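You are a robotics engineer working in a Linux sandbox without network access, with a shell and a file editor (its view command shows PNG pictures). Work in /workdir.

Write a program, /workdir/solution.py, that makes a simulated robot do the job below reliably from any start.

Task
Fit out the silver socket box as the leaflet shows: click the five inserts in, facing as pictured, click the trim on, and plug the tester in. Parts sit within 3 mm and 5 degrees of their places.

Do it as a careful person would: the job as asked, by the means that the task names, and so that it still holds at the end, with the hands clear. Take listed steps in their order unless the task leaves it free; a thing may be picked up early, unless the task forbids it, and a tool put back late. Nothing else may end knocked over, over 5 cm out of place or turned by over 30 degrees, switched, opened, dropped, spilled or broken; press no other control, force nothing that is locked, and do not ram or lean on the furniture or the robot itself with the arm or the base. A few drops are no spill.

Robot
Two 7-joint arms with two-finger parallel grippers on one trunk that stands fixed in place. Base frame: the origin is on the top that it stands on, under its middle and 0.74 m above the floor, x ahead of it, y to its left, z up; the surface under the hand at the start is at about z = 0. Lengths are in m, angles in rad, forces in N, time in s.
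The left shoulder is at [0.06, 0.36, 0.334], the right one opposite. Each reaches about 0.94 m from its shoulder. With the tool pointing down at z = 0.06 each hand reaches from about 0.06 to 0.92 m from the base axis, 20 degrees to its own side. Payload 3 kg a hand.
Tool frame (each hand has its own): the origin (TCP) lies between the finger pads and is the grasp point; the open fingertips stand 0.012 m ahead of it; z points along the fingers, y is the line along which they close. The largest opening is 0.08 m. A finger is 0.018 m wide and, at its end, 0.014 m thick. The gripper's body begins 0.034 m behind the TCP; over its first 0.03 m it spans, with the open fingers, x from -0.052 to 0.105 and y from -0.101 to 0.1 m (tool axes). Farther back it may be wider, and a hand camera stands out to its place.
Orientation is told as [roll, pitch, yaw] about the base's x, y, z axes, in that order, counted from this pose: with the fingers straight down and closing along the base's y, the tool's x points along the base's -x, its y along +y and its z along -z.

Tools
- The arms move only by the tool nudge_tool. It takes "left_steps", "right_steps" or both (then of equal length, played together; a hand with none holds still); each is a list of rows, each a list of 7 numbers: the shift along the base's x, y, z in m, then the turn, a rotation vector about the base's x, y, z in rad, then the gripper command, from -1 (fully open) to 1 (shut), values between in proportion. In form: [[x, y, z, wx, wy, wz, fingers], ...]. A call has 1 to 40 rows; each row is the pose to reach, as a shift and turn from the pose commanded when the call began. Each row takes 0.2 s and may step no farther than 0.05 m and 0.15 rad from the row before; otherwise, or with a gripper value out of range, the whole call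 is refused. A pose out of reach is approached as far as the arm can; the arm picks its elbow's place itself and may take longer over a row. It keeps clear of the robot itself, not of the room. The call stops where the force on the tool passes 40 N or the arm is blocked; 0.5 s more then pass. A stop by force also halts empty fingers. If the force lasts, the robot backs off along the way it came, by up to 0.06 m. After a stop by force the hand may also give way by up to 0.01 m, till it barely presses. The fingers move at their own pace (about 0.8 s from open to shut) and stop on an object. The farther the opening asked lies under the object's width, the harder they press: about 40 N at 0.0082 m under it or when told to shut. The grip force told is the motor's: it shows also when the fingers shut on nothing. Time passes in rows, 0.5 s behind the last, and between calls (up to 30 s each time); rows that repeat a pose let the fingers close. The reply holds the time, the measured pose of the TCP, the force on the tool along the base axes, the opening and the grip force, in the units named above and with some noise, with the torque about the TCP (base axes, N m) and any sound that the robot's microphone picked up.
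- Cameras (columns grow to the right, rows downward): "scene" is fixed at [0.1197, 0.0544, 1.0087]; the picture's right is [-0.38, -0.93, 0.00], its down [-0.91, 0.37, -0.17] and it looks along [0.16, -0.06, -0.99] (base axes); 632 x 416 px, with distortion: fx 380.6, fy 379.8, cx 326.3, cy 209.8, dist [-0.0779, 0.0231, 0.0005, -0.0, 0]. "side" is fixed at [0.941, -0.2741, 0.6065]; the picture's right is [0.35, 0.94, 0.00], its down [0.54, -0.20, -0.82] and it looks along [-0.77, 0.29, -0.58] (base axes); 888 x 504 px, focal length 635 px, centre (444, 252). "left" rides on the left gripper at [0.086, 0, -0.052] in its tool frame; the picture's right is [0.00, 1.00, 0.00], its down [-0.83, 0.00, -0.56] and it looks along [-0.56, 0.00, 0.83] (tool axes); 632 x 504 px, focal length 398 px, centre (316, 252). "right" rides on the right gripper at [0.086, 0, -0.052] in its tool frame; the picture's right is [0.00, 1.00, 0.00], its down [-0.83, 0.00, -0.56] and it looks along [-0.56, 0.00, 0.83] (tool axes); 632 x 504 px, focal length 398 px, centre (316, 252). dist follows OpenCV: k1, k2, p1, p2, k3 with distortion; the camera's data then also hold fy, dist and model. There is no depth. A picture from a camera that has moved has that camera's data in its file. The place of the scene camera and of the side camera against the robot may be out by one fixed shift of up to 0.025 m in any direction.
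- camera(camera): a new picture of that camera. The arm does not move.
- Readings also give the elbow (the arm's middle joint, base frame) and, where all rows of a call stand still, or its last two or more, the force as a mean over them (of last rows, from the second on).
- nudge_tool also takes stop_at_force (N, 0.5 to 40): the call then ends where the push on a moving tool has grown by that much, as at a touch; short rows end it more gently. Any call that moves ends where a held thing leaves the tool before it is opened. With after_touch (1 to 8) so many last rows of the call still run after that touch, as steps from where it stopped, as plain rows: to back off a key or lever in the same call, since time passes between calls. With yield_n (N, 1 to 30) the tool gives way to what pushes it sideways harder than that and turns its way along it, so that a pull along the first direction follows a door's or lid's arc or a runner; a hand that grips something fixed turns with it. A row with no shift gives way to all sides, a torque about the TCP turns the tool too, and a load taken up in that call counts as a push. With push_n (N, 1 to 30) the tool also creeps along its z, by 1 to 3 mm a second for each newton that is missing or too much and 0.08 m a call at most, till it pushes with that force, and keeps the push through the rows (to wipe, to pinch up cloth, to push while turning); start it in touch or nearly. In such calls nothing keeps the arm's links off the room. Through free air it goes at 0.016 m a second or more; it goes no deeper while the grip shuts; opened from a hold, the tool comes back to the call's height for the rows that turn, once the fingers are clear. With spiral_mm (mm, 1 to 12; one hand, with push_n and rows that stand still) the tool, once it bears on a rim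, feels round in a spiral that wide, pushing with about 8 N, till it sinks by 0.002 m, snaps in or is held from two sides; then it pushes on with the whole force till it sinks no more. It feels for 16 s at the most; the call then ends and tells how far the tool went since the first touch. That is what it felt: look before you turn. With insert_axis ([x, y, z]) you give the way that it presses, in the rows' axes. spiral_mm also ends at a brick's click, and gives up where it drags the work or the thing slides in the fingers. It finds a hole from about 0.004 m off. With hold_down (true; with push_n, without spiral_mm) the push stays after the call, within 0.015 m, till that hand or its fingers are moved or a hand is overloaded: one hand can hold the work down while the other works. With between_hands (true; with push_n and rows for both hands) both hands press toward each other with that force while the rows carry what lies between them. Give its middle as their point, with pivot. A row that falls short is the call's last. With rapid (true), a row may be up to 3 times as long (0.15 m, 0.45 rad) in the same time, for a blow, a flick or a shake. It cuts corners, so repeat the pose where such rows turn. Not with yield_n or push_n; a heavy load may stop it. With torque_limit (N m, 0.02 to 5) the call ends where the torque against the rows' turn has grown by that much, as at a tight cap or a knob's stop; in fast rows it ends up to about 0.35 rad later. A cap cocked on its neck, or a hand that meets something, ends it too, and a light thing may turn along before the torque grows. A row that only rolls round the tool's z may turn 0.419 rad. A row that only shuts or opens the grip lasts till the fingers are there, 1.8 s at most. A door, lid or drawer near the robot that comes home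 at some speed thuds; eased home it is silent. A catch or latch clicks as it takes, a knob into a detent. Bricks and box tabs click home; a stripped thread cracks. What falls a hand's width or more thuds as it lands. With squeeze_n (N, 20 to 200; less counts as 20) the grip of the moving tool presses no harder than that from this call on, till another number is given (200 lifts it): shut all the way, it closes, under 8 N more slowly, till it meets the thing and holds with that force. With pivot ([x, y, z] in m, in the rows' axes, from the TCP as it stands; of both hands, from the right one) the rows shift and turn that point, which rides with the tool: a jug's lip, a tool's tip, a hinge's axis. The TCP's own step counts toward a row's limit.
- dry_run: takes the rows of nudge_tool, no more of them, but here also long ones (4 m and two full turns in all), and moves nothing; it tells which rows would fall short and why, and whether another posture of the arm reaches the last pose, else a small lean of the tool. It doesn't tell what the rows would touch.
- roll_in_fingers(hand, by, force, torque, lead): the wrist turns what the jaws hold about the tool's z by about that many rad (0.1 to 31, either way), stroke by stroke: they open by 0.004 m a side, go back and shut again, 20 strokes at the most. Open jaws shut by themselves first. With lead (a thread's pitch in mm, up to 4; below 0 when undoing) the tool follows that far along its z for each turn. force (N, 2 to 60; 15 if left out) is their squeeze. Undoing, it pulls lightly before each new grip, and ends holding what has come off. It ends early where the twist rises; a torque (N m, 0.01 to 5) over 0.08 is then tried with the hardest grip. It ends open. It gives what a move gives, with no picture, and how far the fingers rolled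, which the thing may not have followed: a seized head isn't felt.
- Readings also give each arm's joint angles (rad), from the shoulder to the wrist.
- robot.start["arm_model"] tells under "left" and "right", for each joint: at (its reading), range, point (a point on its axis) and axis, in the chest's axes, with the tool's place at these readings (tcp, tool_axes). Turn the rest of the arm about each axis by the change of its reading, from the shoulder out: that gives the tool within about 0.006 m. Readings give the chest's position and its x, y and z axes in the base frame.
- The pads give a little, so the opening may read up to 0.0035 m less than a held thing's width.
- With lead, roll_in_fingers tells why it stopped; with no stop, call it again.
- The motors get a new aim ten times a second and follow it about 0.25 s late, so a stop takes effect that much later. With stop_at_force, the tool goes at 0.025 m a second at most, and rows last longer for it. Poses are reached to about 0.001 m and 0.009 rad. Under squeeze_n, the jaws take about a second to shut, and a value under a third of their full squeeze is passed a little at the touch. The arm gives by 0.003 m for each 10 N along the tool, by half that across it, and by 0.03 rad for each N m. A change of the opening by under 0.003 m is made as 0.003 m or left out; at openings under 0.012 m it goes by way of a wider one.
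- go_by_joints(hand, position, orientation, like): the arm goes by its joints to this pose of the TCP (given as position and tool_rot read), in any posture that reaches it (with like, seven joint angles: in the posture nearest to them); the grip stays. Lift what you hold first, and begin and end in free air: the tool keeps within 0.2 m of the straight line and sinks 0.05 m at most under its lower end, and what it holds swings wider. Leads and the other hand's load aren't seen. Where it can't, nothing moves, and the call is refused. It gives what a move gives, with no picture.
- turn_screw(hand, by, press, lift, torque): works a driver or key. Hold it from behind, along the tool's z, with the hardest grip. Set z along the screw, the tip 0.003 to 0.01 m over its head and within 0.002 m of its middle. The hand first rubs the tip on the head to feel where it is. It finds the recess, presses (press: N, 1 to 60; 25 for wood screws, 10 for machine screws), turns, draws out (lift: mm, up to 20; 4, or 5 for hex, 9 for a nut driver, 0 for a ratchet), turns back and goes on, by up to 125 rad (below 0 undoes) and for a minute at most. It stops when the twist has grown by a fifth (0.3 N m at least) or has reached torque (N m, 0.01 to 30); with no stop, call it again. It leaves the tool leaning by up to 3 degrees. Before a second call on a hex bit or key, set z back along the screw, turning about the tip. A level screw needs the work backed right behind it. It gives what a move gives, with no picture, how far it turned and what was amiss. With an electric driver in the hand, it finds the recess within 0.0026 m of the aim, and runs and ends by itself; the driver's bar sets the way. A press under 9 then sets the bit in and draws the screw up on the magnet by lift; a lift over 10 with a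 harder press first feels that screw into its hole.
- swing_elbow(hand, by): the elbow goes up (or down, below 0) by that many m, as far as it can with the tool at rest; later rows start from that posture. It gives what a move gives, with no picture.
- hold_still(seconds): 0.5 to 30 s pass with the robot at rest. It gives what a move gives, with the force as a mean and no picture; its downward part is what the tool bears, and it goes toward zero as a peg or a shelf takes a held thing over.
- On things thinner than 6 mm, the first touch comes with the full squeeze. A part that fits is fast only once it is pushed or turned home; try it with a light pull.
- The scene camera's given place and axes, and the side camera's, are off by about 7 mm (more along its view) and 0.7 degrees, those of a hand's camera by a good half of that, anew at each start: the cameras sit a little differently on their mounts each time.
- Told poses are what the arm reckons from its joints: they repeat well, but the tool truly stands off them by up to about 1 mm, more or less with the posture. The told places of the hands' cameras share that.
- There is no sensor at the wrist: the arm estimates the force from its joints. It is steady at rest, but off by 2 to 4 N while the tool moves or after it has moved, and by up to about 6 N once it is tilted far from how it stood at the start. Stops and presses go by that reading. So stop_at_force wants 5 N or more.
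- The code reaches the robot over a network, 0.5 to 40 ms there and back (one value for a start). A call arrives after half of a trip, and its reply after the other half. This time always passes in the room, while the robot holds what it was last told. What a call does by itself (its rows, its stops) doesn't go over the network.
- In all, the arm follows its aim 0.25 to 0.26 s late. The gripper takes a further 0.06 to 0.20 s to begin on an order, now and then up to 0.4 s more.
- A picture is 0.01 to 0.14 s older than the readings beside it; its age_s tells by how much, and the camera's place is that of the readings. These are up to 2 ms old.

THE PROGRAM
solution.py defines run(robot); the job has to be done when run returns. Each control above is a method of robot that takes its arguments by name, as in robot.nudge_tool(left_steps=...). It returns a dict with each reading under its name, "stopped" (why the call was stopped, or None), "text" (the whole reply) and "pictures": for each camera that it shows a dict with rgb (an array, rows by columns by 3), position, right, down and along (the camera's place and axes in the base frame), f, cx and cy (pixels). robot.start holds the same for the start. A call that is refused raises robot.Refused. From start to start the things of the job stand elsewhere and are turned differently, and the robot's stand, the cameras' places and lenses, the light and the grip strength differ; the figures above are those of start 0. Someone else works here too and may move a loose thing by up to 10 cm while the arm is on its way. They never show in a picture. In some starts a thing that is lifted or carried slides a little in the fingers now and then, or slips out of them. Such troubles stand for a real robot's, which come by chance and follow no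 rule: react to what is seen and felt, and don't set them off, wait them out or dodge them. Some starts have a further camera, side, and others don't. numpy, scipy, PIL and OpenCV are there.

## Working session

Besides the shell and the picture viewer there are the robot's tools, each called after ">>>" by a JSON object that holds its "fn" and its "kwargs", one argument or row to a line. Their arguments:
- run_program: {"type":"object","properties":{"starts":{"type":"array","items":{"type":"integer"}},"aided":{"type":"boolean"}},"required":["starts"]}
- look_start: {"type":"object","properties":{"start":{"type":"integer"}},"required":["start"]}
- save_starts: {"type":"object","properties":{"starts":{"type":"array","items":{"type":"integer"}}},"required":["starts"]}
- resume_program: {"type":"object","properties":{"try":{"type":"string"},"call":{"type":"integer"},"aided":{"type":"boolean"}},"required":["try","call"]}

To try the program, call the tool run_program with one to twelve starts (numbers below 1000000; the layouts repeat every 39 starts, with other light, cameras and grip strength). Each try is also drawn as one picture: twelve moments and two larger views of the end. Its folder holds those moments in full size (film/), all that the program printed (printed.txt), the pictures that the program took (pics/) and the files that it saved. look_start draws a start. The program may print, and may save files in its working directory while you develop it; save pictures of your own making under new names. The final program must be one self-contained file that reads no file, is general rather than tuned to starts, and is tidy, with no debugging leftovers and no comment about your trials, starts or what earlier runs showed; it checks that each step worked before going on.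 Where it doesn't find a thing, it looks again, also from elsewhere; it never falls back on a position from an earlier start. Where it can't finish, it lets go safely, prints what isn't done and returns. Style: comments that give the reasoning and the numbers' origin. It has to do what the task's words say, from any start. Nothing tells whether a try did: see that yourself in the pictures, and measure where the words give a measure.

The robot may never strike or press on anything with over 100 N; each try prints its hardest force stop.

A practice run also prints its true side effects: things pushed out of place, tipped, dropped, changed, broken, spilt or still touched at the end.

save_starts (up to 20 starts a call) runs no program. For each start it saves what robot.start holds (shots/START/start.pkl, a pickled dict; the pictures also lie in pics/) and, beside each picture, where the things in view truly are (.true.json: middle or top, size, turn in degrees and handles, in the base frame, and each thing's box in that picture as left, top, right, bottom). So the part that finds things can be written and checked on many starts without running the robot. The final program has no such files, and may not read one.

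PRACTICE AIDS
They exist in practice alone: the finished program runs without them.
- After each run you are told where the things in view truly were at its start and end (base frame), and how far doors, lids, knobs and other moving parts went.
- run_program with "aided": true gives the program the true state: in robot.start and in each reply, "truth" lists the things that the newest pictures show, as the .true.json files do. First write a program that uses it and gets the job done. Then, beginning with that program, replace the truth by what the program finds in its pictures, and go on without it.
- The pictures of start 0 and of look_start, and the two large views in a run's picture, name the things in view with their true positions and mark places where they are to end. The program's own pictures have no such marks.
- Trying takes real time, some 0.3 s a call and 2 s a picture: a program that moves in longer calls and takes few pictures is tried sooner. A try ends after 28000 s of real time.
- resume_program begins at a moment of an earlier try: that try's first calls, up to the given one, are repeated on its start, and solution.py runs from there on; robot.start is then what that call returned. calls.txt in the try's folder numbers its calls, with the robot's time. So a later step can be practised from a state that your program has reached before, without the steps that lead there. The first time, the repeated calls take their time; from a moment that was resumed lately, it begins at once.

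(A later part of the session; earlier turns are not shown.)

View /workdir/v/a.png

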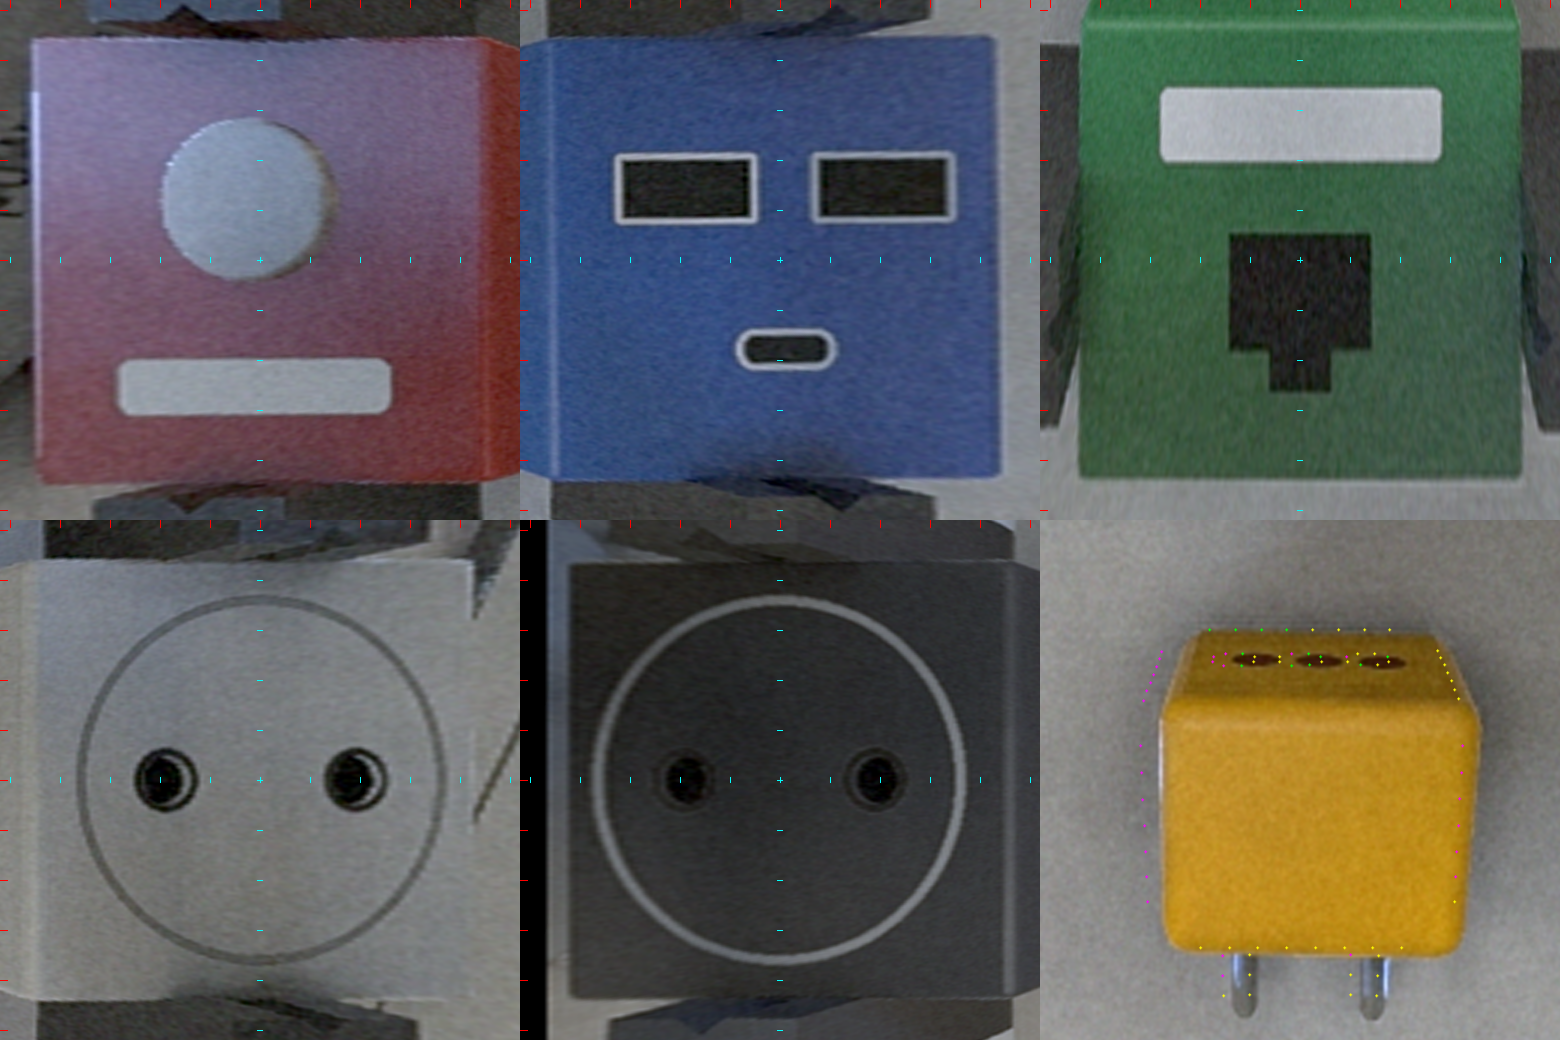

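```bash
cd /workdir && wc -l dev/parts/* && cat dev/build.sh && cat dev/parts/a_head* dev/parts/b_shapes*
```

```text
  121 dev/parts/a_head.py
  210 dev/parts/b_shapes.py
  425 dev/parts/c_vision.py
  126 dev/parts/d_arm.py
  386 dev/parts/e_plan.py
   94 dev/parts/f_body.py
  393 dev/parts/g_job.py
 1755 total
#!/bin/sh
cd /workdir/dev
if [ "$1" = final ]; then cat parts/*.py > ../solution.py; else cat parts/*.py debug.py $1 > ../solution.py; fi
python -m py_compile ../solution.py && wc -l ../solution.py; date
"""Fit out the socket box: five inserts, the trim frame, then the tester.

Every thing is known by its shape and is found by fitting that shape to the edges in the hand
cameras' pictures. A planner picks hand, grip and path against a model of the arms and of what
was seen. Each step is checked by sight and touch and is repeated where it did not take.

Poses are 4 x 4 matrices in the base frame; lengths are in m unless they are multiplied by MM.
"""
import itertools
from collections import namedtuple

import cv2
import numpy as np
from scipy.spatial.transform import Rotation

MM = 0.001
DEG = np.pi / 180
X, Y, Z = np.eye(3)
HANDS = ("left", "right")
SIDE = {"left": 1, "right": -1}
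# The tool's axes at roll = pitch = yaw = 0, and the hand camera's place and view in them.
DOWN = np.diag([-1.0, 1.0, -1.0])
CAMERA_AT = np.array([0.086, 0, -0.052])
CAMERA_ALONG = np.array([-0.5625, 0, 0.8268])


# ---------------------------------------------------------------------------------- geometry

def turn(vector):
    return Rotation.from_rotvec(vector).as_matrix()


def turn_vector(matrix):
    return Rotation.from_matrix(matrix).as_rotvec()


def unit(v):
    return v / np.maximum(np.linalg.norm(v, axis=-1, keepdims=True), 1e-12)


def pose_at(position=(0, 0, 0), axes=np.eye(3)):
    pose = np.eye(4)
    pose[:3, :3], pose[:3, 3] = axes, position
    return pose


def inverse(pose):
    return pose_at(-pose[:3, 3] @ pose[:3, :3], pose[:3, :3].T)


def shifted(pose, shift):
    return pose_at(pose[:3, 3] + shift, pose[:3, :3])


def backed(tool, distance):
    """The tool pose drawn back along its fingers."""
    return shifted(tool, -distance * tool[:3, 2])


def transform(pose, points):
    """Points (n x 3) under one pose or under a stack of poses."""
    return points @ np.swapaxes(pose[..., :3, :3], -1, -2) + pose[..., None, :3, 3]


def offset(start, end):
    """Shift and rotation vector, in base axes, that take one pose to another."""
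    return np.r_[end[:3, 3] - start[:3, 3], turn_vector(end[:3, :3] @ start[:3, :3].T)]


def stepped(pose, step):
    return pose_at(pose[:3, 3] + step[:3], turn(step[3:]) @ pose[:3, :3])


def near(a, b, distance, angle):
    step = offset(a, b)
    return np.linalg.norm(step[:3]) <= distance and np.linalg.norm(step[3:]) <= angle


def line(start, step, count):
    """Evenly spaced poses from just after start to start + step."""
    steps = np.outer(np.arange(1, count + 1) / count, step)
    poses = np.tile(start, (count, 1, 1))
    poses[:, :3, :3] = turn(steps[:, 3:]) @ start[:3, :3]
    poses[:, :3, 3] += steps[:, :3]
    return poses


def grid(*axes):
    return np.array(list(itertools.product(*axes)), float)


class Solids:
    """A set of cuboids, each given as (pose, low corner, high corner)."""

    def __init__(self, cuboids):
        self.cuboids = list(cuboids)
        self.axes = np.array([p[:3, :3] for p, _, _ in self.cuboids]).reshape(-1, 3, 3)
        self.middle = np.array([p[:3, 3] @ p[:3, :3] + np.add(lo, hi) / 2
                                for p, lo, hi in self.cuboids]).reshape(-1, 1, 3)
        self.half = np.array([np.subtract(hi, lo) / 2
                              for _, lo, hi in self.cuboids]).reshape(-1, 1, 3)

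    def distance(self, points):
        """Signed distance from each point to the nearest cuboid."""
        flat = points.reshape(-1, 3).T
        nearest = np.full(flat.shape[1], np.inf)
        for axes, middle, half in zip(self.axes, self.middle, self.half):
            beyond = np.abs(axes.T @ flat - middle.T) - half.T
            outside = np.sqrt((np.maximum(beyond, 0) ** 2).sum(0))
            nearest = np.minimum(nearest, outside + np.minimum(beyond.max(0), 0))
        return nearest.reshape(points.shape[:-1])

    def hide(self, points, eye):
        """Which points have a cuboid between them and the eye (the slab test)."""
        start = points @ self.axes - self.middle
        way = (eye - points) @ self.axes + 1e-12
        a, b = (-self.half - start) / way, (self.half - start) / way
        enter, leave = np.minimum(a, b).max(-1), np.maximum(a, b).min(-1)
        return ((enter < leave) & (leave > 0) & (enter < 1)).any(0)


# ------------------------------------------------------------------------------------ shapes
# Sizes are the parts' own, in mm. Each part's axes are those of the leaflet's view from above:
# x to the right, y away from the reader, z up.

# For each colour, the mix of red, green and blue that drops where an area of that colour ends.
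# The mixes for hues add up to nothing, so shadows on the grey bench leave no edge in them.
CHANNELS = {"light": (0.33, 0.33, 0.33), "dark": (-0.33, -0.33, -0.33), "red": (1, -0.5, -0.5),
            "green": (-0.7, 1, -0.3), "blue": (-0.7, -0.3, 1), "yellow": (0.6, 0.4, -1),
            "wood": (0.8, 0.2, -1), "metal": (0.33, 0.33, 0.33)}
COLOURS = list(CHANNELS)
MIXES = np.array(list(CHANNELS.values()), np.float32)
METAL = COLOURS.index("metal")      # mirrors its surroundings: its edges may rise or drop
# Hue and its tolerance (degrees), and the saturation from which on the colour is certain.
HUES = {"red": (0, 18, 0.4), "green": (140, 35, 0.35), "blue": (222, 20, 0.5),
        "yellow": (43, 12, 0.66), "wood": (32, 12, 0.3)}

# An OUTLINE shows only where the surface turns away from the camera; a BORDER parts two colours
# on one face; a STROKE is a thin printed line.
OUTLINE, BORDER, STROKE = range(3)
EDGE = np.dtype([("point", float, 3), ("along", float, 3), ("face", float, 3),
                 ("other", float, 3), ("radius", float), ("colour", int), ("kind", int),
                 ("detail", bool)])
PATCH = np.dtype([("point", float, 3), ("face", float, 3), ("colour", int)])


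def rectangle(x0, x1, y0, y1):
    return np.array([[x0, y0], [x1, y0], [x1, y1], [x0, y1]], float)


def circle(x, y, radius):
    count = int(np.clip(2 * radius, 8, 24))
    angles = np.arange(count) * 2 * np.pi / count
    return [x, y] + radius / np.cos(np.pi / count) * np.c_[np.cos(angles), np.sin(angles)]


class Shape:
    """A thing as cuboids (its bulk) and as sample points of its edges and colours (its look)."""

    def __init__(self, colour, spacing=4, ups=(Z,), twofold=True):
        self.colour, self.spacing = colour, spacing
        self.ups = ups                  # the own axes that can point up when it lies at rest
        self.twofold = twofold          # it is the same after half a turn about its z
        self.cuboids = []
        self.edges, self.patches = np.zeros(0, EDGE), np.zeros(0, PATCH)

    def edge(self, a, b, face, other, colour, kind=OUTLINE, radius=0.0, detail=False):
        a, b = np.array(a, float), np.array(b, float)
        count = max(1, int(np.linalg.norm(b - a) / self.spacing))
        self.edges = np.append(self.edges, np.array(
            [((a + (b - a) * k / (count + 1)) * MM, unit(b - a), face, other, radius * MM,
              COLOURS.index(colour), kind, detail) for k in range(1, count + 1)], EDGE))

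    def paint(self, points, face, colour):
        self.patches = np.append(self.patches, np.array(
            [(p * MM, face, COLOURS.index(colour)) for p in points], PATCH))

    def bulk(self, low, high):
        self.cuboids.append((np.multiply(low, MM), np.multiply(high, MM)))

    def walls(self, corners, bottom, top, colour, radius=0.0):
        """The outline of an upright prism; corners run anticlockwise, or clockwise for a hole."""
        normals = unit(np.cross(np.c_[np.roll(corners, -1, 0) - corners, np.zeros(4)], Z))
        for k, (a, b) in enumerate(zip(corners, np.roll(corners, -1, 0))):
            self.edge([*a, top], [*b, top], Z, normals[k], colour, radius=radius)
            self.edge([*a, bottom], [*b, bottom], -Z, normals[k], colour, radius=radius)
            if np.cross(normals[k - 1], normals[k])[2] > 0:
                self.edge([*a, bottom], [*a, top], normals[k - 1], normals[k], colour,
                          radius=radius)

    def block(self, low, high, colour, radius=0.0):
        self.bulk(low, high)
        a, b = np.add(low, radius), np.subtract(high, radius)
        self.walls(rectangle(a[0], b[0], a[1], b[1]), a[2], b[2], colour, radius)
        counts = np.maximum(1, np.subtract(high, low) // 8).astype(int)
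        spans = [lo + (hi - lo) * (np.arange(n) + 0.5) / n for lo, hi, n in zip(low, high, counts)]
        for axis in range(3):
            for sign, level in ((-1, low[axis]), (1, high[axis])):
                points = grid(*spans[:axis], [level], *spans[axis + 1:])
                self.paint(points, sign * np.eye(3)[axis], colour)

    def mark(self, corners, level, colour, kind=BORDER, proud=0.0):
        """Something printed on, or cut into, the top face."""
        level += proud
        for a, b in zip(corners, np.roll(corners, -1, 0)):
            outward = unit(np.cross([*(b - a), 0], Z))
            self.edge([*a, level], [*b, level], Z, outward, colour, kind, detail=True)
        if kind == BORDER:
            covered = [p["face"][2] > 0 and cv2.pointPolygonTest(
                corners.astype(np.float32), tuple(p["point"][:2] / MM), True) > -1
                for p in self.patches]
            self.patches = self.patches[~np.array(covered, bool)]

    def placed(self, pose, grow=0.0):
        return [(pose, low - grow, high + grow) for low, high in self.cuboids]

    def corners(self):
        return np.vstack([grid(*zip(low, high)) for low, high in self.cuboids])

    def resting(self, place, axes, floor=0.0):
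        """The pose with these axes whose lowest corner is on the floor."""
        return pose_at([*place[:2], floor - (self.corners() @ axes[2]).min()], axes)


def insert_shape(colour, marks, twofold=False):
    shape = Shape(colour, ups=(Z, X, -X, Y, -Y, -Z), twofold=twofold)
    shape.block((-22.5, -22.5, 11), (22.5, 22.5, 19), colour, radius=0.8)
    shape.block((-20.25, -20.25, -19), (20.25, 20.25, 11), "dark", radius=0.8)
    for corners, *look in marks:
        shape.mark(corners, 19, *look)
    return shape


def tester_shape():
    shape = Shape("yellow", ups=(Y, X, -Z))
    shape.block((-20, -18, -17.5), (20, 18, 17.5), "yellow", radius=3)
    for x in (-9.5, 9.5):
        shape.bulk((x - 2, -2, -37.5), (x + 2, 2, -17.5))
        for side, front in itertools.product((X, -X), (Y, -Y)):
            shape.edge((x, 0, -38), (x, 0, -17.5), side, front, "metal", radius=2, detail=True)
    for x in (-9, 0, 9):
        shape.mark(circle(x, 0, 3), 17.5, "dark")
    return shape


PITCH = 52          # from bay to bay
BAYS = PITCH * np.arange(-2, 3)


def trim_shape():
    shape = Shape("dark", spacing=8)
    shape.walls(rectangle(-136, 136, -29, 29), -4, 4, "dark")
    for x in BAYS:
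        shape.walls(rectangle(x - 23.2, x + 23.2, -23.2, 23.2)[::-1], -4, 4, "dark")
    for y in (-26.1, 26.1):
        shape.bulk((-136, y - 2.9, -4), (136, y + 2.9, 4))
        shape.paint(grid(np.linspace(-130, 130, 16), [y], [4]), Z, "dark")
    for x0, x1 in zip(np.r_[-136, BAYS + 23.2], np.r_[BAYS - 23.2, 136]):
        shape.bulk((x0, -23.2, -4), (x1, 23.2, 4))
        shape.paint(grid([(x0 + x1) / 2], [-12, 0, 12], [4]), Z, "dark")
    return shape


def box_shape():
    """Its origin is the middle of its top face."""
    shape = Shape("light", spacing=7)
    shape.bulk((-146, -30.5, -42), (146, 30.5, 0))
    shape.bulk((-170, -12, -42), (170, 12, -36))
    for x in BAYS:
        shape.mark(rectangle(x - 20.75, x + 20.75, -20.75, 20.75), 0, "dark")
    shape.paint(grid(np.linspace(-130, 130, 11), [-25, 25], [0]), Z, "light")
    shape.paint(grid(BAYS, [-8, 0, 8], [0]), Z, "dark")
    return shape


def stand_shape():
    shape = Shape("wood", spacing=5)
    shape.block((-30, -26, -12.5), (30, 26, 12.5), "wood")
    shape.mark(rectangle(-30, 30, -4.5, 4.5), 12.5, "dark")
    return shape


HOLES = [(circle(x, 0, 3.1), "dark") for x in (-9.5, 9.5)]
INSERTS = ("red insert", "white insert", "black insert", "blue insert", "green insert")
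SHAPES = {
    "red insert": insert_shape("red", [(circle(0, 5.7, 8.2), "light", BORDER, 1),
                                       (rectangle(-13.5, 13.5, -15.7, -9.6), "light")]),
    "white insert": insert_shape("light", HOLES + [(circle(0, 0, 18.1), "dark", STROKE)], True),
    "black insert": insert_shape("dark", HOLES + [(circle(0, 0, 18.1), "light", STROKE)], True),
    "blue insert": insert_shape("blue", [(rectangle(-16.4, -3.5, 4.6, 11.1), "dark"),
                                         (rectangle(3.5, 16.4, 4.6, 11.1), "dark"),
                                         (rectangle(-4.2, 4.2, -10, -7), "dark")]),
    "green insert": insert_shape("green", [
        (rectangle(-14.3, 14.3, 9.9, 17.2), "light"),
        (np.array([[-7.2, 2.7], [-7.2, -8.2], [-3.1, -8.2], [-3.1, -12.6], [3.1, -12.6],
                   [3.1, -8.2], [7.2, -8.2], [7.2, 2.7]]), "dark")]),
    "tester": tester_shape(), "trim": trim_shape(), "box": box_shape(), "stand": stand_shape()}


def faces_shape():
    """The five fitted face plates as one thing, in the box's axes."""
    shape = Shape("light")
    for name, x in zip(INSERTS, BAYS):
        shape.bulk((x - 22.5, -22.5, 0), (x + 22.5, 22.5, 8))
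        for key in ("edges", "patches"):
            samples = getattr(SHAPES[name], key).copy()
            samples["point"] += np.multiply((x, 0, -11), MM)
            setattr(shape, key, np.append(getattr(shape, key), samples[samples["point"][:, 2] > 0]))
    return shape


SHAPES["faces"] = faces_shape()
# How far each part goes into or onto its seat, and its points that have to find the way in.
DEPTH = {**dict.fromkeys(INSERTS, 30 * MM), "trim": 8 * MM, "tester": 20 * MM}
LEADING = {**dict.fromkeys(INSERTS, MM * grid((-20, 20), (-20, 20), [-19])),
           "trim": MM * grid((-104, 104), [0], [-4]), "tester": MM * grid((-9.5, 9.5), [0], [-37.5])}
BOX_TOP = 42 * MM
FACE_TOP = BOX_TOP + 8 * MM     # face plates and trim are equally thick and lie on the box
FACING = turn(-90 * DEG * Z)    # the leaflet's axes for a reader who stands where the robot does

# The leaflet is an A3 board that leans back at 62 degrees. It is located, as an obstacle, by its
# step numbers and drawings: mm to the right of its middle and up from its foot.
LEAN = turn(62 * DEG * X)
INK = MM * np.array(
    [(x, 259, 0) for x in (-190, -110, -53, -30, 50, 106, 130, 187)]
    + [(x, 204, 0) for x in (-157, -77, 82, 163)]
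    + [(x, 126, 0) for x in (-190, -132, -110, -29, 29)]
    + [(-157, 66, 0), (4, 69, 0), (61, 77, 0), (86, 73, 0), (111, 68, 0)]
    + [(x, 67, 0) for x in (141, 166, 191)]) @ LEAN.T
```

```bash
cd /workdir && cat dev/parts/c_vision*
```

```text
# ------------------------------------------------------------------------------------- sight

Fit = namedtuple("Fit", "score pose")
NOTHING = Fit(0.0, None)
# How far a fit may leave its first guess: shifts, then turns.
LEVEL = np.array([0.02, 0.02, 0.4 * MM, 0.2 * DEG, 0.2 * DEG, 0.5])
LOOSE = np.array([0.02, 0.02, 0.01, 0.2, 0.2, 0.5])
FIXED = np.array([MM, MM, 0.5 * MM, 0.002, 0.002, 0.004])
PINCHED = np.array([5 * MM, MM, 5 * MM, 0.01, 0.2, 0.02])      # along the tool's axes


def ramp(value, zero, one):
    return np.clip((value - zero) / (one - zero), 0, 1)


def best_of(fits):
    return max(fits, key=lambda fit: fit.score, default=NOTHING)


class Camera:
    """What is learnt about a hand camera: its error on its mount, and its colour for the bench."""

    def __init__(self):
        self.mount, self.grey = np.eye(4), None


class View:
    """One picture of a hand camera, with its colours given as shares of the bench's."""

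    def __init__(self, picture, camera, tool, gap):
        rgb = picture["rgb"].astype(np.float32)
        if camera.grey is None:
            camera.grey = np.median(rgb.reshape(-1, 3), axis=0)
        self.camera, self.rgb, self.f = camera, rgb / camera.grey, picture["f"]
        # The told centre counts from the corner of the first pixel, an array from its middle.
        self.centre = np.array([picture["cx"], picture["cy"]]) - 0.5
        self.size = np.array(rgb.shape[1::-1])
        axes = np.array([picture["right"], picture["down"], picture["along"]]).T
        self.told = pose_at(picture["position"], turn(turn_vector(axes)))
        self.fingers = [(tool @ pose_at(sign * gap / 2 * Y, np.diag([sign, sign, 1])),
                         np.multiply(low, MM), np.multiply(high, MM)) for sign in (1, -1)
                        for low, high in (((-10.5, -1, -8), (10.5, 16, 13.5)),
                                          ((-12, 5, -45), (12, 27, -6)))]
        self.likeness = self._likeness(cv2.GaussianBlur(self.rgb, (0, 0), 1))

    @staticmethod
    def _likeness(rgb):
        """For each colour, how well each pixel agrees with it (0 to 1)."""
        hue, saturation, value = cv2.split(cv2.cvtColor(rgb, cv2.COLOR_RGB2HSV))
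        maps = {name: ramp(np.abs((hue - middle + 180) % 360 - 180), 1.5 * width, width)
                * ramp(saturation, full - 0.18, full) * ramp(saturation * value, 0.06, 0.14)
                for name, (middle, width, full) in HUES.items()}
        maps["wood"] *= ramp(saturation, 0.68, 0.55)
        maps["light"] = ramp(value, 0.9, 1.25) * ramp(saturation, 0.4, 0.25)
        maps["dark"] = ramp(value, 0.85, 0.6) * ramp(saturation * value, 0.3, 0.18)
        maps["metal"] = np.zeros_like(value)
        return np.array([maps[name] for name in COLOURS], np.float32)

    @property
    def pose(self):
        return self.told @ self.camera.mount

    @property
    def eye(self):
        return self.pose[:3, 3]

    def project(self, points):
        local = (points - self.eye) @ self.pose[:3, :3]
        return self.centre + self.f * local[..., :2] / np.maximum(local[..., 2:], MM)

    def shows(self, points, cuboids=()):
        pixels = self.project(points)
        inside = ((pixels > 4) & (pixels < self.size - 5)).all(-1)
        return inside & ~Solids([*self.fingers, *cuboids]).hide(points, self.eye)

    @staticmethod
    def sample(image, pixels):
        flat = np.clip(pixels, -9, 9999).astype(np.float32).reshape(len(pixels), -1, 2)
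        values = cv2.remap(image, flat, None, cv2.INTER_LINEAR, borderMode=cv2.BORDER_REPLICATE)
        return values.reshape(pixels.shape[:-1] + image.shape[2:])


def edges_of(shape, pose, eye):
    """The edge samples that face the eye, in the base frame; "other" points across the edge."""
    own_eye = transform(inverse(pose), eye[None])[0]
    edges = shape.edges.copy()
    sight = unit(own_eye - edges["point"])
    first, second = (edges["face"] * sight).sum(1), (edges["other"] * sight).sum(1)
    outline = edges["kind"] == OUTLINE
    across = unit(np.cross(edges["along"], sight))
    outward = edges["other"] + outline[:, None] * edges["face"]
    edges["other"] = across * np.sign((across * outward).sum(1, keepdims=True))
    edges["point"] += edges["radius"][:, None] * edges["other"]
    edges = edges[np.where(outline, first * second < 0, first > 0.15)]
    edges = edges[~Solids(shape.placed(np.eye(4), -1.3 * MM)).hide(edges["point"], own_eye)]
    edges["point"] = transform(pose, edges["point"])
    for key in ("along", "other"):
        edges[key] = edges[key] @ pose[:3, :3].T
    return edges


def patches_of(shape, pose, eye):
    """The colour samples that face the eye, and the share of area that each stands for."""
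    own_eye = transform(inverse(pose), eye[None])[0]
    weight = (shape.patches["face"] * unit(own_eye - shape.patches["point"])).sum(1)
    keep = weight > 0.15
    keep[keep] = ~Solids(shape.placed(np.eye(4), -0.3 * MM)).hide(shape.patches["point"][keep],
                                                                  own_eye)
    patches = shape.patches[keep]
    patches["point"] = transform(pose, patches["point"])
    return patches, weight[keep]


Match = namedtuple("Match", "edges gradient miss trust")


def match(view, shape, pose, others, reach):
    """Look across each expected edge, up to reach pixels, for the edge in the picture.

    Gives for each sample the pixels that it moves per metre, how many pixels away the picture's
    edge lies, and how clear that is (0 to 1)."""
    edges = edges_of(shape, pose, view.eye)
    edges = edges[view.shows(edges["point"], others)]
    if not len(edges):
        return Match(edges, np.zeros((0, 3)), np.zeros(0), np.zeros(0))
    pixels = view.project(edges["point"])
    flow = (view.project(edges["point"][:, None] + 1e-5 * np.eye(3)) - pixels[:, None]) / 1e-5
    along = unit((edges["along"][..., None] * flow).sum(1))
    across = along[:, ::-1] * [1, -1]
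    across *= np.sign(((edges["other"][..., None] * flow).sum(1) * across).sum(1, keepdims=True))
    steps = np.arange(-np.ceil(reach) - 3, np.ceil(reach) + 3.1, 0.5)
    strips = (pixels[:, None, None] + steps[:, None, None] * across[:, None, None]
              + np.arange(-1.5, 2)[:, None] * along[:, None, None])
    profile = (view.sample(view.rgb, strips).mean(2) * MIXES[edges["colour"]][:, None]).sum(2)
    slope = np.gradient(cv2.GaussianBlur(profile, (11, 1), 1.4), 0.5, axis=1)
    response = np.where((edges["kind"] == STROKE)[:, None], -np.gradient(slope, 0.5, axis=1),
                        np.where((edges["colour"] == METAL)[:, None], np.abs(slope), -slope))
    before, here, after = response[:, 4:-6], response[:, 5:-5], response[:, 6:-4]
    steps = steps[5:-5]
    peaks = np.where((here >= before) & (here > after), np.maximum(here, 0), 0)
    pick = np.arange(len(edges)), (peaks * np.exp(-1.5 * (steps / reach) ** 2)).argmax(1)
    bend = np.minimum(before[pick] - 2 * here[pick] + after[pick], -1e-9)
    miss = steps[pick[1]] + np.clip(0.25 * (before[pick] - after[pick]) / bend, -0.5, 0.5)
    # The cameras' grain makes slopes of up to about 0.01 a pixel.
    return Match(edges, (flow * across[:, None]).sum(2), miss, ramp(peaks[pick], 0.01, 0.035))


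def equations(found, centre, reach):
    """Weighted rows that tie a small shift, and turn about the centre, to the edges' misses."""
    weight = np.sqrt(found.trust) / (1 + (found.miss / (0.5 * reach)) ** 2)
    rows = np.c_[found.gradient, np.cross(found.edges["point"] - centre, found.gradient)]
    return rows * weight[:, None], found.miss * weight


def reaches(view, pose, doubt):
    """Ever shorter search widths, in pixels, for a pose that may be out by doubt."""
    first = doubt * view.f / np.linalg.norm(pose[:3, 3] - view.eye)
    return np.r_[np.geomspace(max(first, 3), 2, 5), 2]


def refine(views, shape, guess, others=(), slack=LEVEL, axes=np.eye(3), doubt=3 * MM):
    """Gauss-Newton fit of the pose to the edges; slack is given along the axes."""
    pose, prior = guess, np.kron(np.eye(2), axes.T) / slack[:, None]
    for widths in zip(*[reaches(view, guess, doubt) for view in views]):
        parts = [equations(match(view, shape, pose, others, reach), pose[:3, 3], reach)
                 for view, reach in zip(views, widths)]
        rows, wanted = map(np.concatenate, zip((prior, prior @ offset(pose, guess)), *parts))
        pose = stepped(pose, np.linalg.solve(rows.T @ rows, rows.T @ wanted))
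    return Fit(agreement(views, shape, pose, others), pose)


def colour_agreement(views, shape, pose, others):
    """How well the colours agree (0 to 1), and the largest share of the thing that a view shows."""
    total = count = share = 0.0
    for view in views:
        patches, weight = patches_of(shape, pose, view.eye)
        shown = weight * view.shows(patches["point"], others)
        columns, rows = np.clip(view.project(patches["point"]).round(), 0, view.size - 1).T
        total += shown @ view.likeness[patches["colour"], rows.astype(int), columns.astype(int)]
        count += shown.sum()
        share = max(share, shown.sum() / max(weight.sum(), 1e-9))
    return total / max(count, 1e-9), share


def agreement(views, shape, pose, others=()):
    """How well outline, details and colours agree with the pictures (0 to 1)."""
    hits, detail = [], []
    for view in views:
        # Shapes and poses are good to about 0.6 mm, edges to about a pixel.
        tolerance = np.hypot(0.9, 0.6 * MM * view.f / np.linalg.norm(pose[:3, 3] - view.eye))
        found = match(view, shape, pose, others, 2 * tolerance)
        hits.append(found.trust * np.exp(-0.5 * (found.miss / tolerance) ** 2))
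        detail.append(found.edges["detail"])
    hits, detail = np.concatenate(hits), np.concatenate(detail)
    colours, share = colour_agreement(views, shape, pose, others)
    weight = 1.0 + detail
    return hits @ weight / (weight.sum() + 2) * np.sqrt(colours) * ramp(share, 0.1, 0.4)


def turns_with(ups, step, span=360):
    """Axes for a thing that has one of the ups on top, for every heading."""
    tips = [Rotation.align_vectors([Z], [up])[0].as_matrix() for up in ups]
    return [turn(yaw * DEG * Z) @ tip for tip in tips for yaw in np.arange(0, span, step)]


def search(view, shape, turns, place, radius, cell, others=(), floor=0.0):
    """Slide the shape, in each of the turns, over a plan view about the place; best first."""
    poses = [shape.resting(place, axes, floor) for axes in turns]
    level = transform(poses[0], shape.corners())[:, 2].max()
    slide = int(radius / cell)
    spread = int((np.linalg.norm(shape.corners(), axis=1).max() + 0.035) / cell)
    span = np.arange(-slide - spread, slide + spread + 1) * cell
    points = grid(place[0] + span, place[1] + span, [level])
    pixels = view.project(points).reshape(len(span), len(span), 2)
    shown = view.shows(points, others).reshape(len(span), len(span))
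    plan = view.sample(cv2.GaussianBlur(view.rgb, (0, 0), 0.8), pixels)
    # Sixteen maps a colour for its edges by direction, and one for the colour itself. What is
    # hidden speaks neither for nor against a pose.
    maps = np.zeros((len(COLOURS), 17) + shown.shape, np.float32)
    for colour in {*shape.edges["colour"], *shape.patches["colour"]}:
        slopes = np.array(np.gradient(plan @ MIXES[colour]))
        steepness = np.hypot(*slopes) + 1e-6
        for k in range(16):
            drop = -(np.cos(k * np.pi / 8) * slopes[0] + np.sin(k * np.pi / 8) * slopes[1])
            drop = np.abs(drop) if colour == METAL else drop
            maps[colour, k] = cv2.blur(ramp(drop, 0.02, 0.07) * (drop / steepness) ** 4, (2, 2))
        maps[colour, 16] = view.sample(view.likeness[colour], pixels)
    maps[..., ~shown] = 0.3
    windows = np.lib.stride_tricks.sliding_window_view(maps, (2 * slide + 1,) * 2, axis=(2, 3))
    eye = view.eye

    def on_plan(points):
        return eye[:2] + (points - eye)[:, :2] * (level - eye[2]) / (points - eye)[:, 2:]

    def cells(points):
        found = np.round((on_plan(points) - place[:2]) / cell).astype(int)
        return tuple(np.clip(found + spread, 0, 2 * spread).T)

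    fits = []
    for pose in poses:
        edges, (patches, weight) = edges_of(shape, pose, eye), patches_of(shape, pose, eye)
        if not len(edges) or not len(patches):
            continue
        at = on_plan(edges["point"])
        across = (on_plan(edges["point"] + 1e-4 * edges["along"]) - at)[:, ::-1] * [1, -1]
        outward = on_plan(edges["point"] + 1e-4 * edges["other"]) - at
        across *= np.sign((across * outward).sum(1, keepdims=True))
        way = np.round(np.arctan2(across[:, 1], across[:, 0]) * 8 / np.pi).astype(int) % 16
        total = windows[(edges["colour"], way, *cells(edges["point"]))].mean(0)
        total = total + np.tensordot((weight / weight.sum()).astype(np.float32),
                                     windows[(patches["colour"], 16, *cells(patches["point"]))], 1)
        best = np.array(np.unravel_index(total.argmax(), total.shape))
        fits.append(Fit(total.max() / 2, shifted(pose, np.r_[(best - slide) * cell, 0])))
    return sorted(fits, key=lambda fit: -fit.score)


def distinct(fits, count):
    kept = []
    for fit in fits:
        if not any(near(fit.pose, other.pose, 0.01, 22 * DEG) for other in kept):
            kept.append(fit)
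            if len(kept) == count:
                break
    return kept


def spots(view, colour, others, least, level=0.03):
    """Places on the bench where a part-sized area has more of the colour than its surroundings."""
    xs, ys = np.arange(-0.08, 0.75, 4 * MM), np.arange(-0.72, 0.72, 4 * MM)
    points = grid(xs, ys, [level]).reshape(len(xs), len(ys), 3)
    pixels = view.project(points)
    plan = view.sample(view.likeness[COLOURS.index(colour)], pixels)
    if colour == "light":
        # Under a lamp the bench is as light as a white part is elsewhere, but over a wider area.
        light = view.sample(cv2.blur(view.rgb, (3, 3)), pixels).min(2) + 0.01
        bench = np.maximum(cv2.morphologyEx(light, cv2.MORPH_OPEN, np.ones((19, 19))), 0.6)
        plan = ramp(light / bench, 1.15, 1.6)
    plan[plan > 0] *= view.shows(points[plan > 0], others)
    plan = cv2.blur(plan, (9, 9)) - 0.6 * cv2.blur(plan, (25, 25))
    places = []
    while plan.max() > least and len(places) < 3:
        i, j = np.unravel_index(plan.argmax(), plan.shape)
        places.append((plan[i, j], points[i, j]))
        plan[max(i - 10, 0):i + 11, max(j - 10, 0):j + 11] = 0
    return places


def settle_facing(views, shape, fit, others, slack):
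    """The outlines are nearly the same after quarter turns: let marks and pins decide."""
    upright = np.eye(3)[np.abs(fit.pose[2, :3]).argmax()]
    axis = upright if shape is SHAPES["tester"] else Z
    return best_of([fit] + [refine(views, shape, fit.pose @ pose_at(axes=turn(k * DEG * axis)),
                                   others, slack) for k in (90, 180, 270)])


def find_resting(view, shape, place, others, ups, floor=0.0):
    fits = search(view, shape, turns_with(ups, 10), place, 0.03, 1.5 * MM, others, floor)
    fit = best_of(refine([view], shape, f.pose, others) for f in distinct(fits, 3))
    return settle_facing([view], shape, fit, others, LEVEL) if fit.score > 0.3 else fit


def find_tumbled(view, shape, place, others, floor=0.0):
    """For a thing that leans on something: any of 60 evenly spread own directions may be up."""
    heights, angles = np.linspace(-1, 1, 60), np.arange(60) * np.pi * (3 - np.sqrt(5))
    ups = np.c_[np.sqrt(1 - heights ** 2)[:, None] * np.c_[np.cos(angles), np.sin(angles)], heights]
    turns = turns_with([*shape.ups, *ups], 15)
    fits = search(view, shape, turns, place, 0.027, 1.8 * MM, others, floor)
    fits = [refine([view], shape, f.pose, others, LOOSE, doubt=5 * MM) for f in distinct(fits, 16)]
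    if not fits:
        return NOTHING
    fit = refine([view], shape, best_of(fits).pose, others, LOOSE)
    return settle_facing([view], shape, fit, others, LOOSE)


def find_long(views, shape, turns, others=(), floor=0.0):
    """Search the whole work area for the box or the trim."""
    return best_of(refine([view], shape, fit.pose, others, doubt=6 * MM) for view in views
                   for fit in search(view, shape, turns, (0.33, 0), 0.33, 3 * MM, others, floor)[:3])


def find_leaflet(views):
    """The pose of the middle of the leaflet's foot, by where its print shows as dark blots."""
    blots = []
    for view in views:
        grey = np.log(view.rgb.mean(2) + 0.05)
        paper = cv2.morphologyEx(cv2.blur(grey, (3, 3)), cv2.MORPH_CLOSE, np.ones((35, 35)))
        ink = ramp(paper - grey, 0.25, 0.6).astype(np.float32)
        blots.append(cv2.GaussianBlur(ink, (0, 0), 5) - cv2.GaussianBlur(ink, (0, 0), 16))

    def best(trials):
        points = INK @ (turn(trials[:, 2:] * Z) @ FACING).swapaxes(1, 2)
        points = (points + trials[:, None] * [1, 1, 0]).swapaxes(0, 1)
        total = count = 0
        for view, blot in zip(views, blots):
            shown = np.array([view.shows(row) for row in points])
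            total = total + (view.sample(blot, view.project(points)) * shown).sum(0)
            count = count + shown.sum(0)
        score = total / (count + 10)
        return score.max(), trials[score.argmax()]

    _, trial = best(grid(np.arange(0.38, 0.68, 0.01), np.arange(-0.4, 0.44, 0.01),
                         np.arange(-20, 21, 4) * DEG))
    for step in (3 * MM, MM):
        score, trial = best(trial + grid(*[np.arange(-4, 5)] * 3) * [step, step, 4 * step])
    return Fit(score, pose_at([*trial[:2], 0], turn(trial[2] * Z) @ FACING))


def find_about(view, shape, guess, others=(), slack=LEVEL):
    """Fit a thing whose turn is known, and its place to within 2 cm."""
    floor = transform(guess, shape.corners())[:, 2].min()
    fits = search(view, shape, [guess[:3, :3]], guess[:3, 3], 0.02, 1.5 * MM, others, floor)
    return refine([view], shape, fits[0].pose if fits else guess, others, slack)


def refit(view, shape, pose, others):
    """Fit a thing anew where it was; it is taken to lie level unless it clearly leans."""
    fit = refine([view], shape, pose, others, LOOSE)
    if shape is not SHAPES["trim"] and shape is not SHAPES["stand"]:
        turned = settle_facing([view], shape, fit, others, LOOSE)
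        fit = turned if turned.score > fit.score + 0.03 else fit
    up = fit.pose[:3, :3] @ np.round(fit.pose[2, :3])
    if abs(up[2] - 1) > 1 - np.cos(3 * DEG):
        return fit
    level = pose_at(fit.pose[:3, 3], turn(np.cross(up, Z)) @ fit.pose[:3, :3])
    flat = refine([view], shape, level, others, np.r_[LOOSE[:3], LEVEL[3:]])
    return flat if flat.score > fit.score - 0.05 else fit


def find_held(view, shape, tool, hold):
    """Fit a part between the pads, where it can slide along them and swing about their axis."""
    def fit_after(x, z, swing):
        guess = tool @ pose_at((x, 0, z), turn(swing * Y)) @ inverse(hold)
        return refine([view], shape, guess, (), PINCHED, tool[:3, :3])

    fit = fit_after(0, 0, 0)
    if fit.score < 0.65:
        slides = 5 * MM * np.arange(-1, 2)
        fit = best_of(fit_after(*slide) for slide in grid(slides, slides + 3 * MM, (-0.2, 0, 0.2)))
    return best_of([fit, refine([view], shape, fit.pose, (), PINCHED, tool[:3, :3], MM)])


def find(name, view, others, thorough):
    """Search a picture for a loose thing lying as usual or, if thorough, in any way."""
    shape, solids = SHAPES[name], Solids(others)

    def best_free(fits):
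        return best_of(fit for fit in fits if fit.pose is not None and solids.distance(
            transform(fit.pose, shape.patches["point"])).mean() > 2 * MM)

    if name == "trim":
        floors = (12 * MM, 0, 0.03, FACE_TOP) if thorough else (12 * MM,)
        fits = [find_long([view], shape, turns_with([Z], 2, 180), others, z) for z in floors]
        return best_free(refit(view, shape, fit.pose, others) for fit in fits if fit.score)
    places = [place for _, place in spots(view, shape.colour, others, 0.35)]
    fit = best_free(find_resting(view, shape, place, others, shape.ups[:1]) for place in places)
    if fit.score > 0.7 or not thorough or name == "stand":
        return fit
    places = [place for colour, least in ((shape.colour, 0.08), ("dark", 0.35))
              for _, place in spots(view, colour, others, least)]
    return best_free([fit] + [find_tumbled(view, shape, place, others) for place in places])


def calibrate(views, box):
    """Fit the box's pose and the camera's error on its mount to views from several sides.

    The mount's error turns with the hand while the box stays, which tells the two apart."""
    camera, shape, guess = views[0].camera, SHAPES["box"], box
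    # A hand camera is out by about 4 mm and 0.4 degrees; the box is screwed flat to the bench.
    prior = np.diag(1 / np.r_[0.02, 0.02, 0.02 * MM, 0.02 * DEG, 0.02 * DEG, 0.1,
                              [4 * MM] * 3, [0.4 * DEG] * 3])
    seen = [find_about(view, shape, box, slack=LOOSE).pose for view in views]
    for reach in (3, 4, 3, 2, 2):
        parts = [(prior, prior @ np.r_[offset(box, guess), offset(camera.mount, np.eye(4))])]
        for view, pose in zip(views, seen):
            found = match(view, shape, pose, (), reach)
            rows, wanted = equations(found, pose[:3, 3], reach)
            own = equations(found, view.eye, reach)[0] @ np.kron(np.eye(2), view.told[:3, :3])
            parts.append((np.c_[rows, -own], wanted + rows @ offset(box, pose)))
        rows, wanted = map(np.concatenate, zip(*parts))
        step = np.linalg.solve(rows.T @ rows, rows.T @ wanted)
        box, camera.mount = stepped(box, step[:6]), stepped(camera.mount, step[6:])
        seen = [box] * len(views)
    return Fit(agreement(views, shape, box), box)
```

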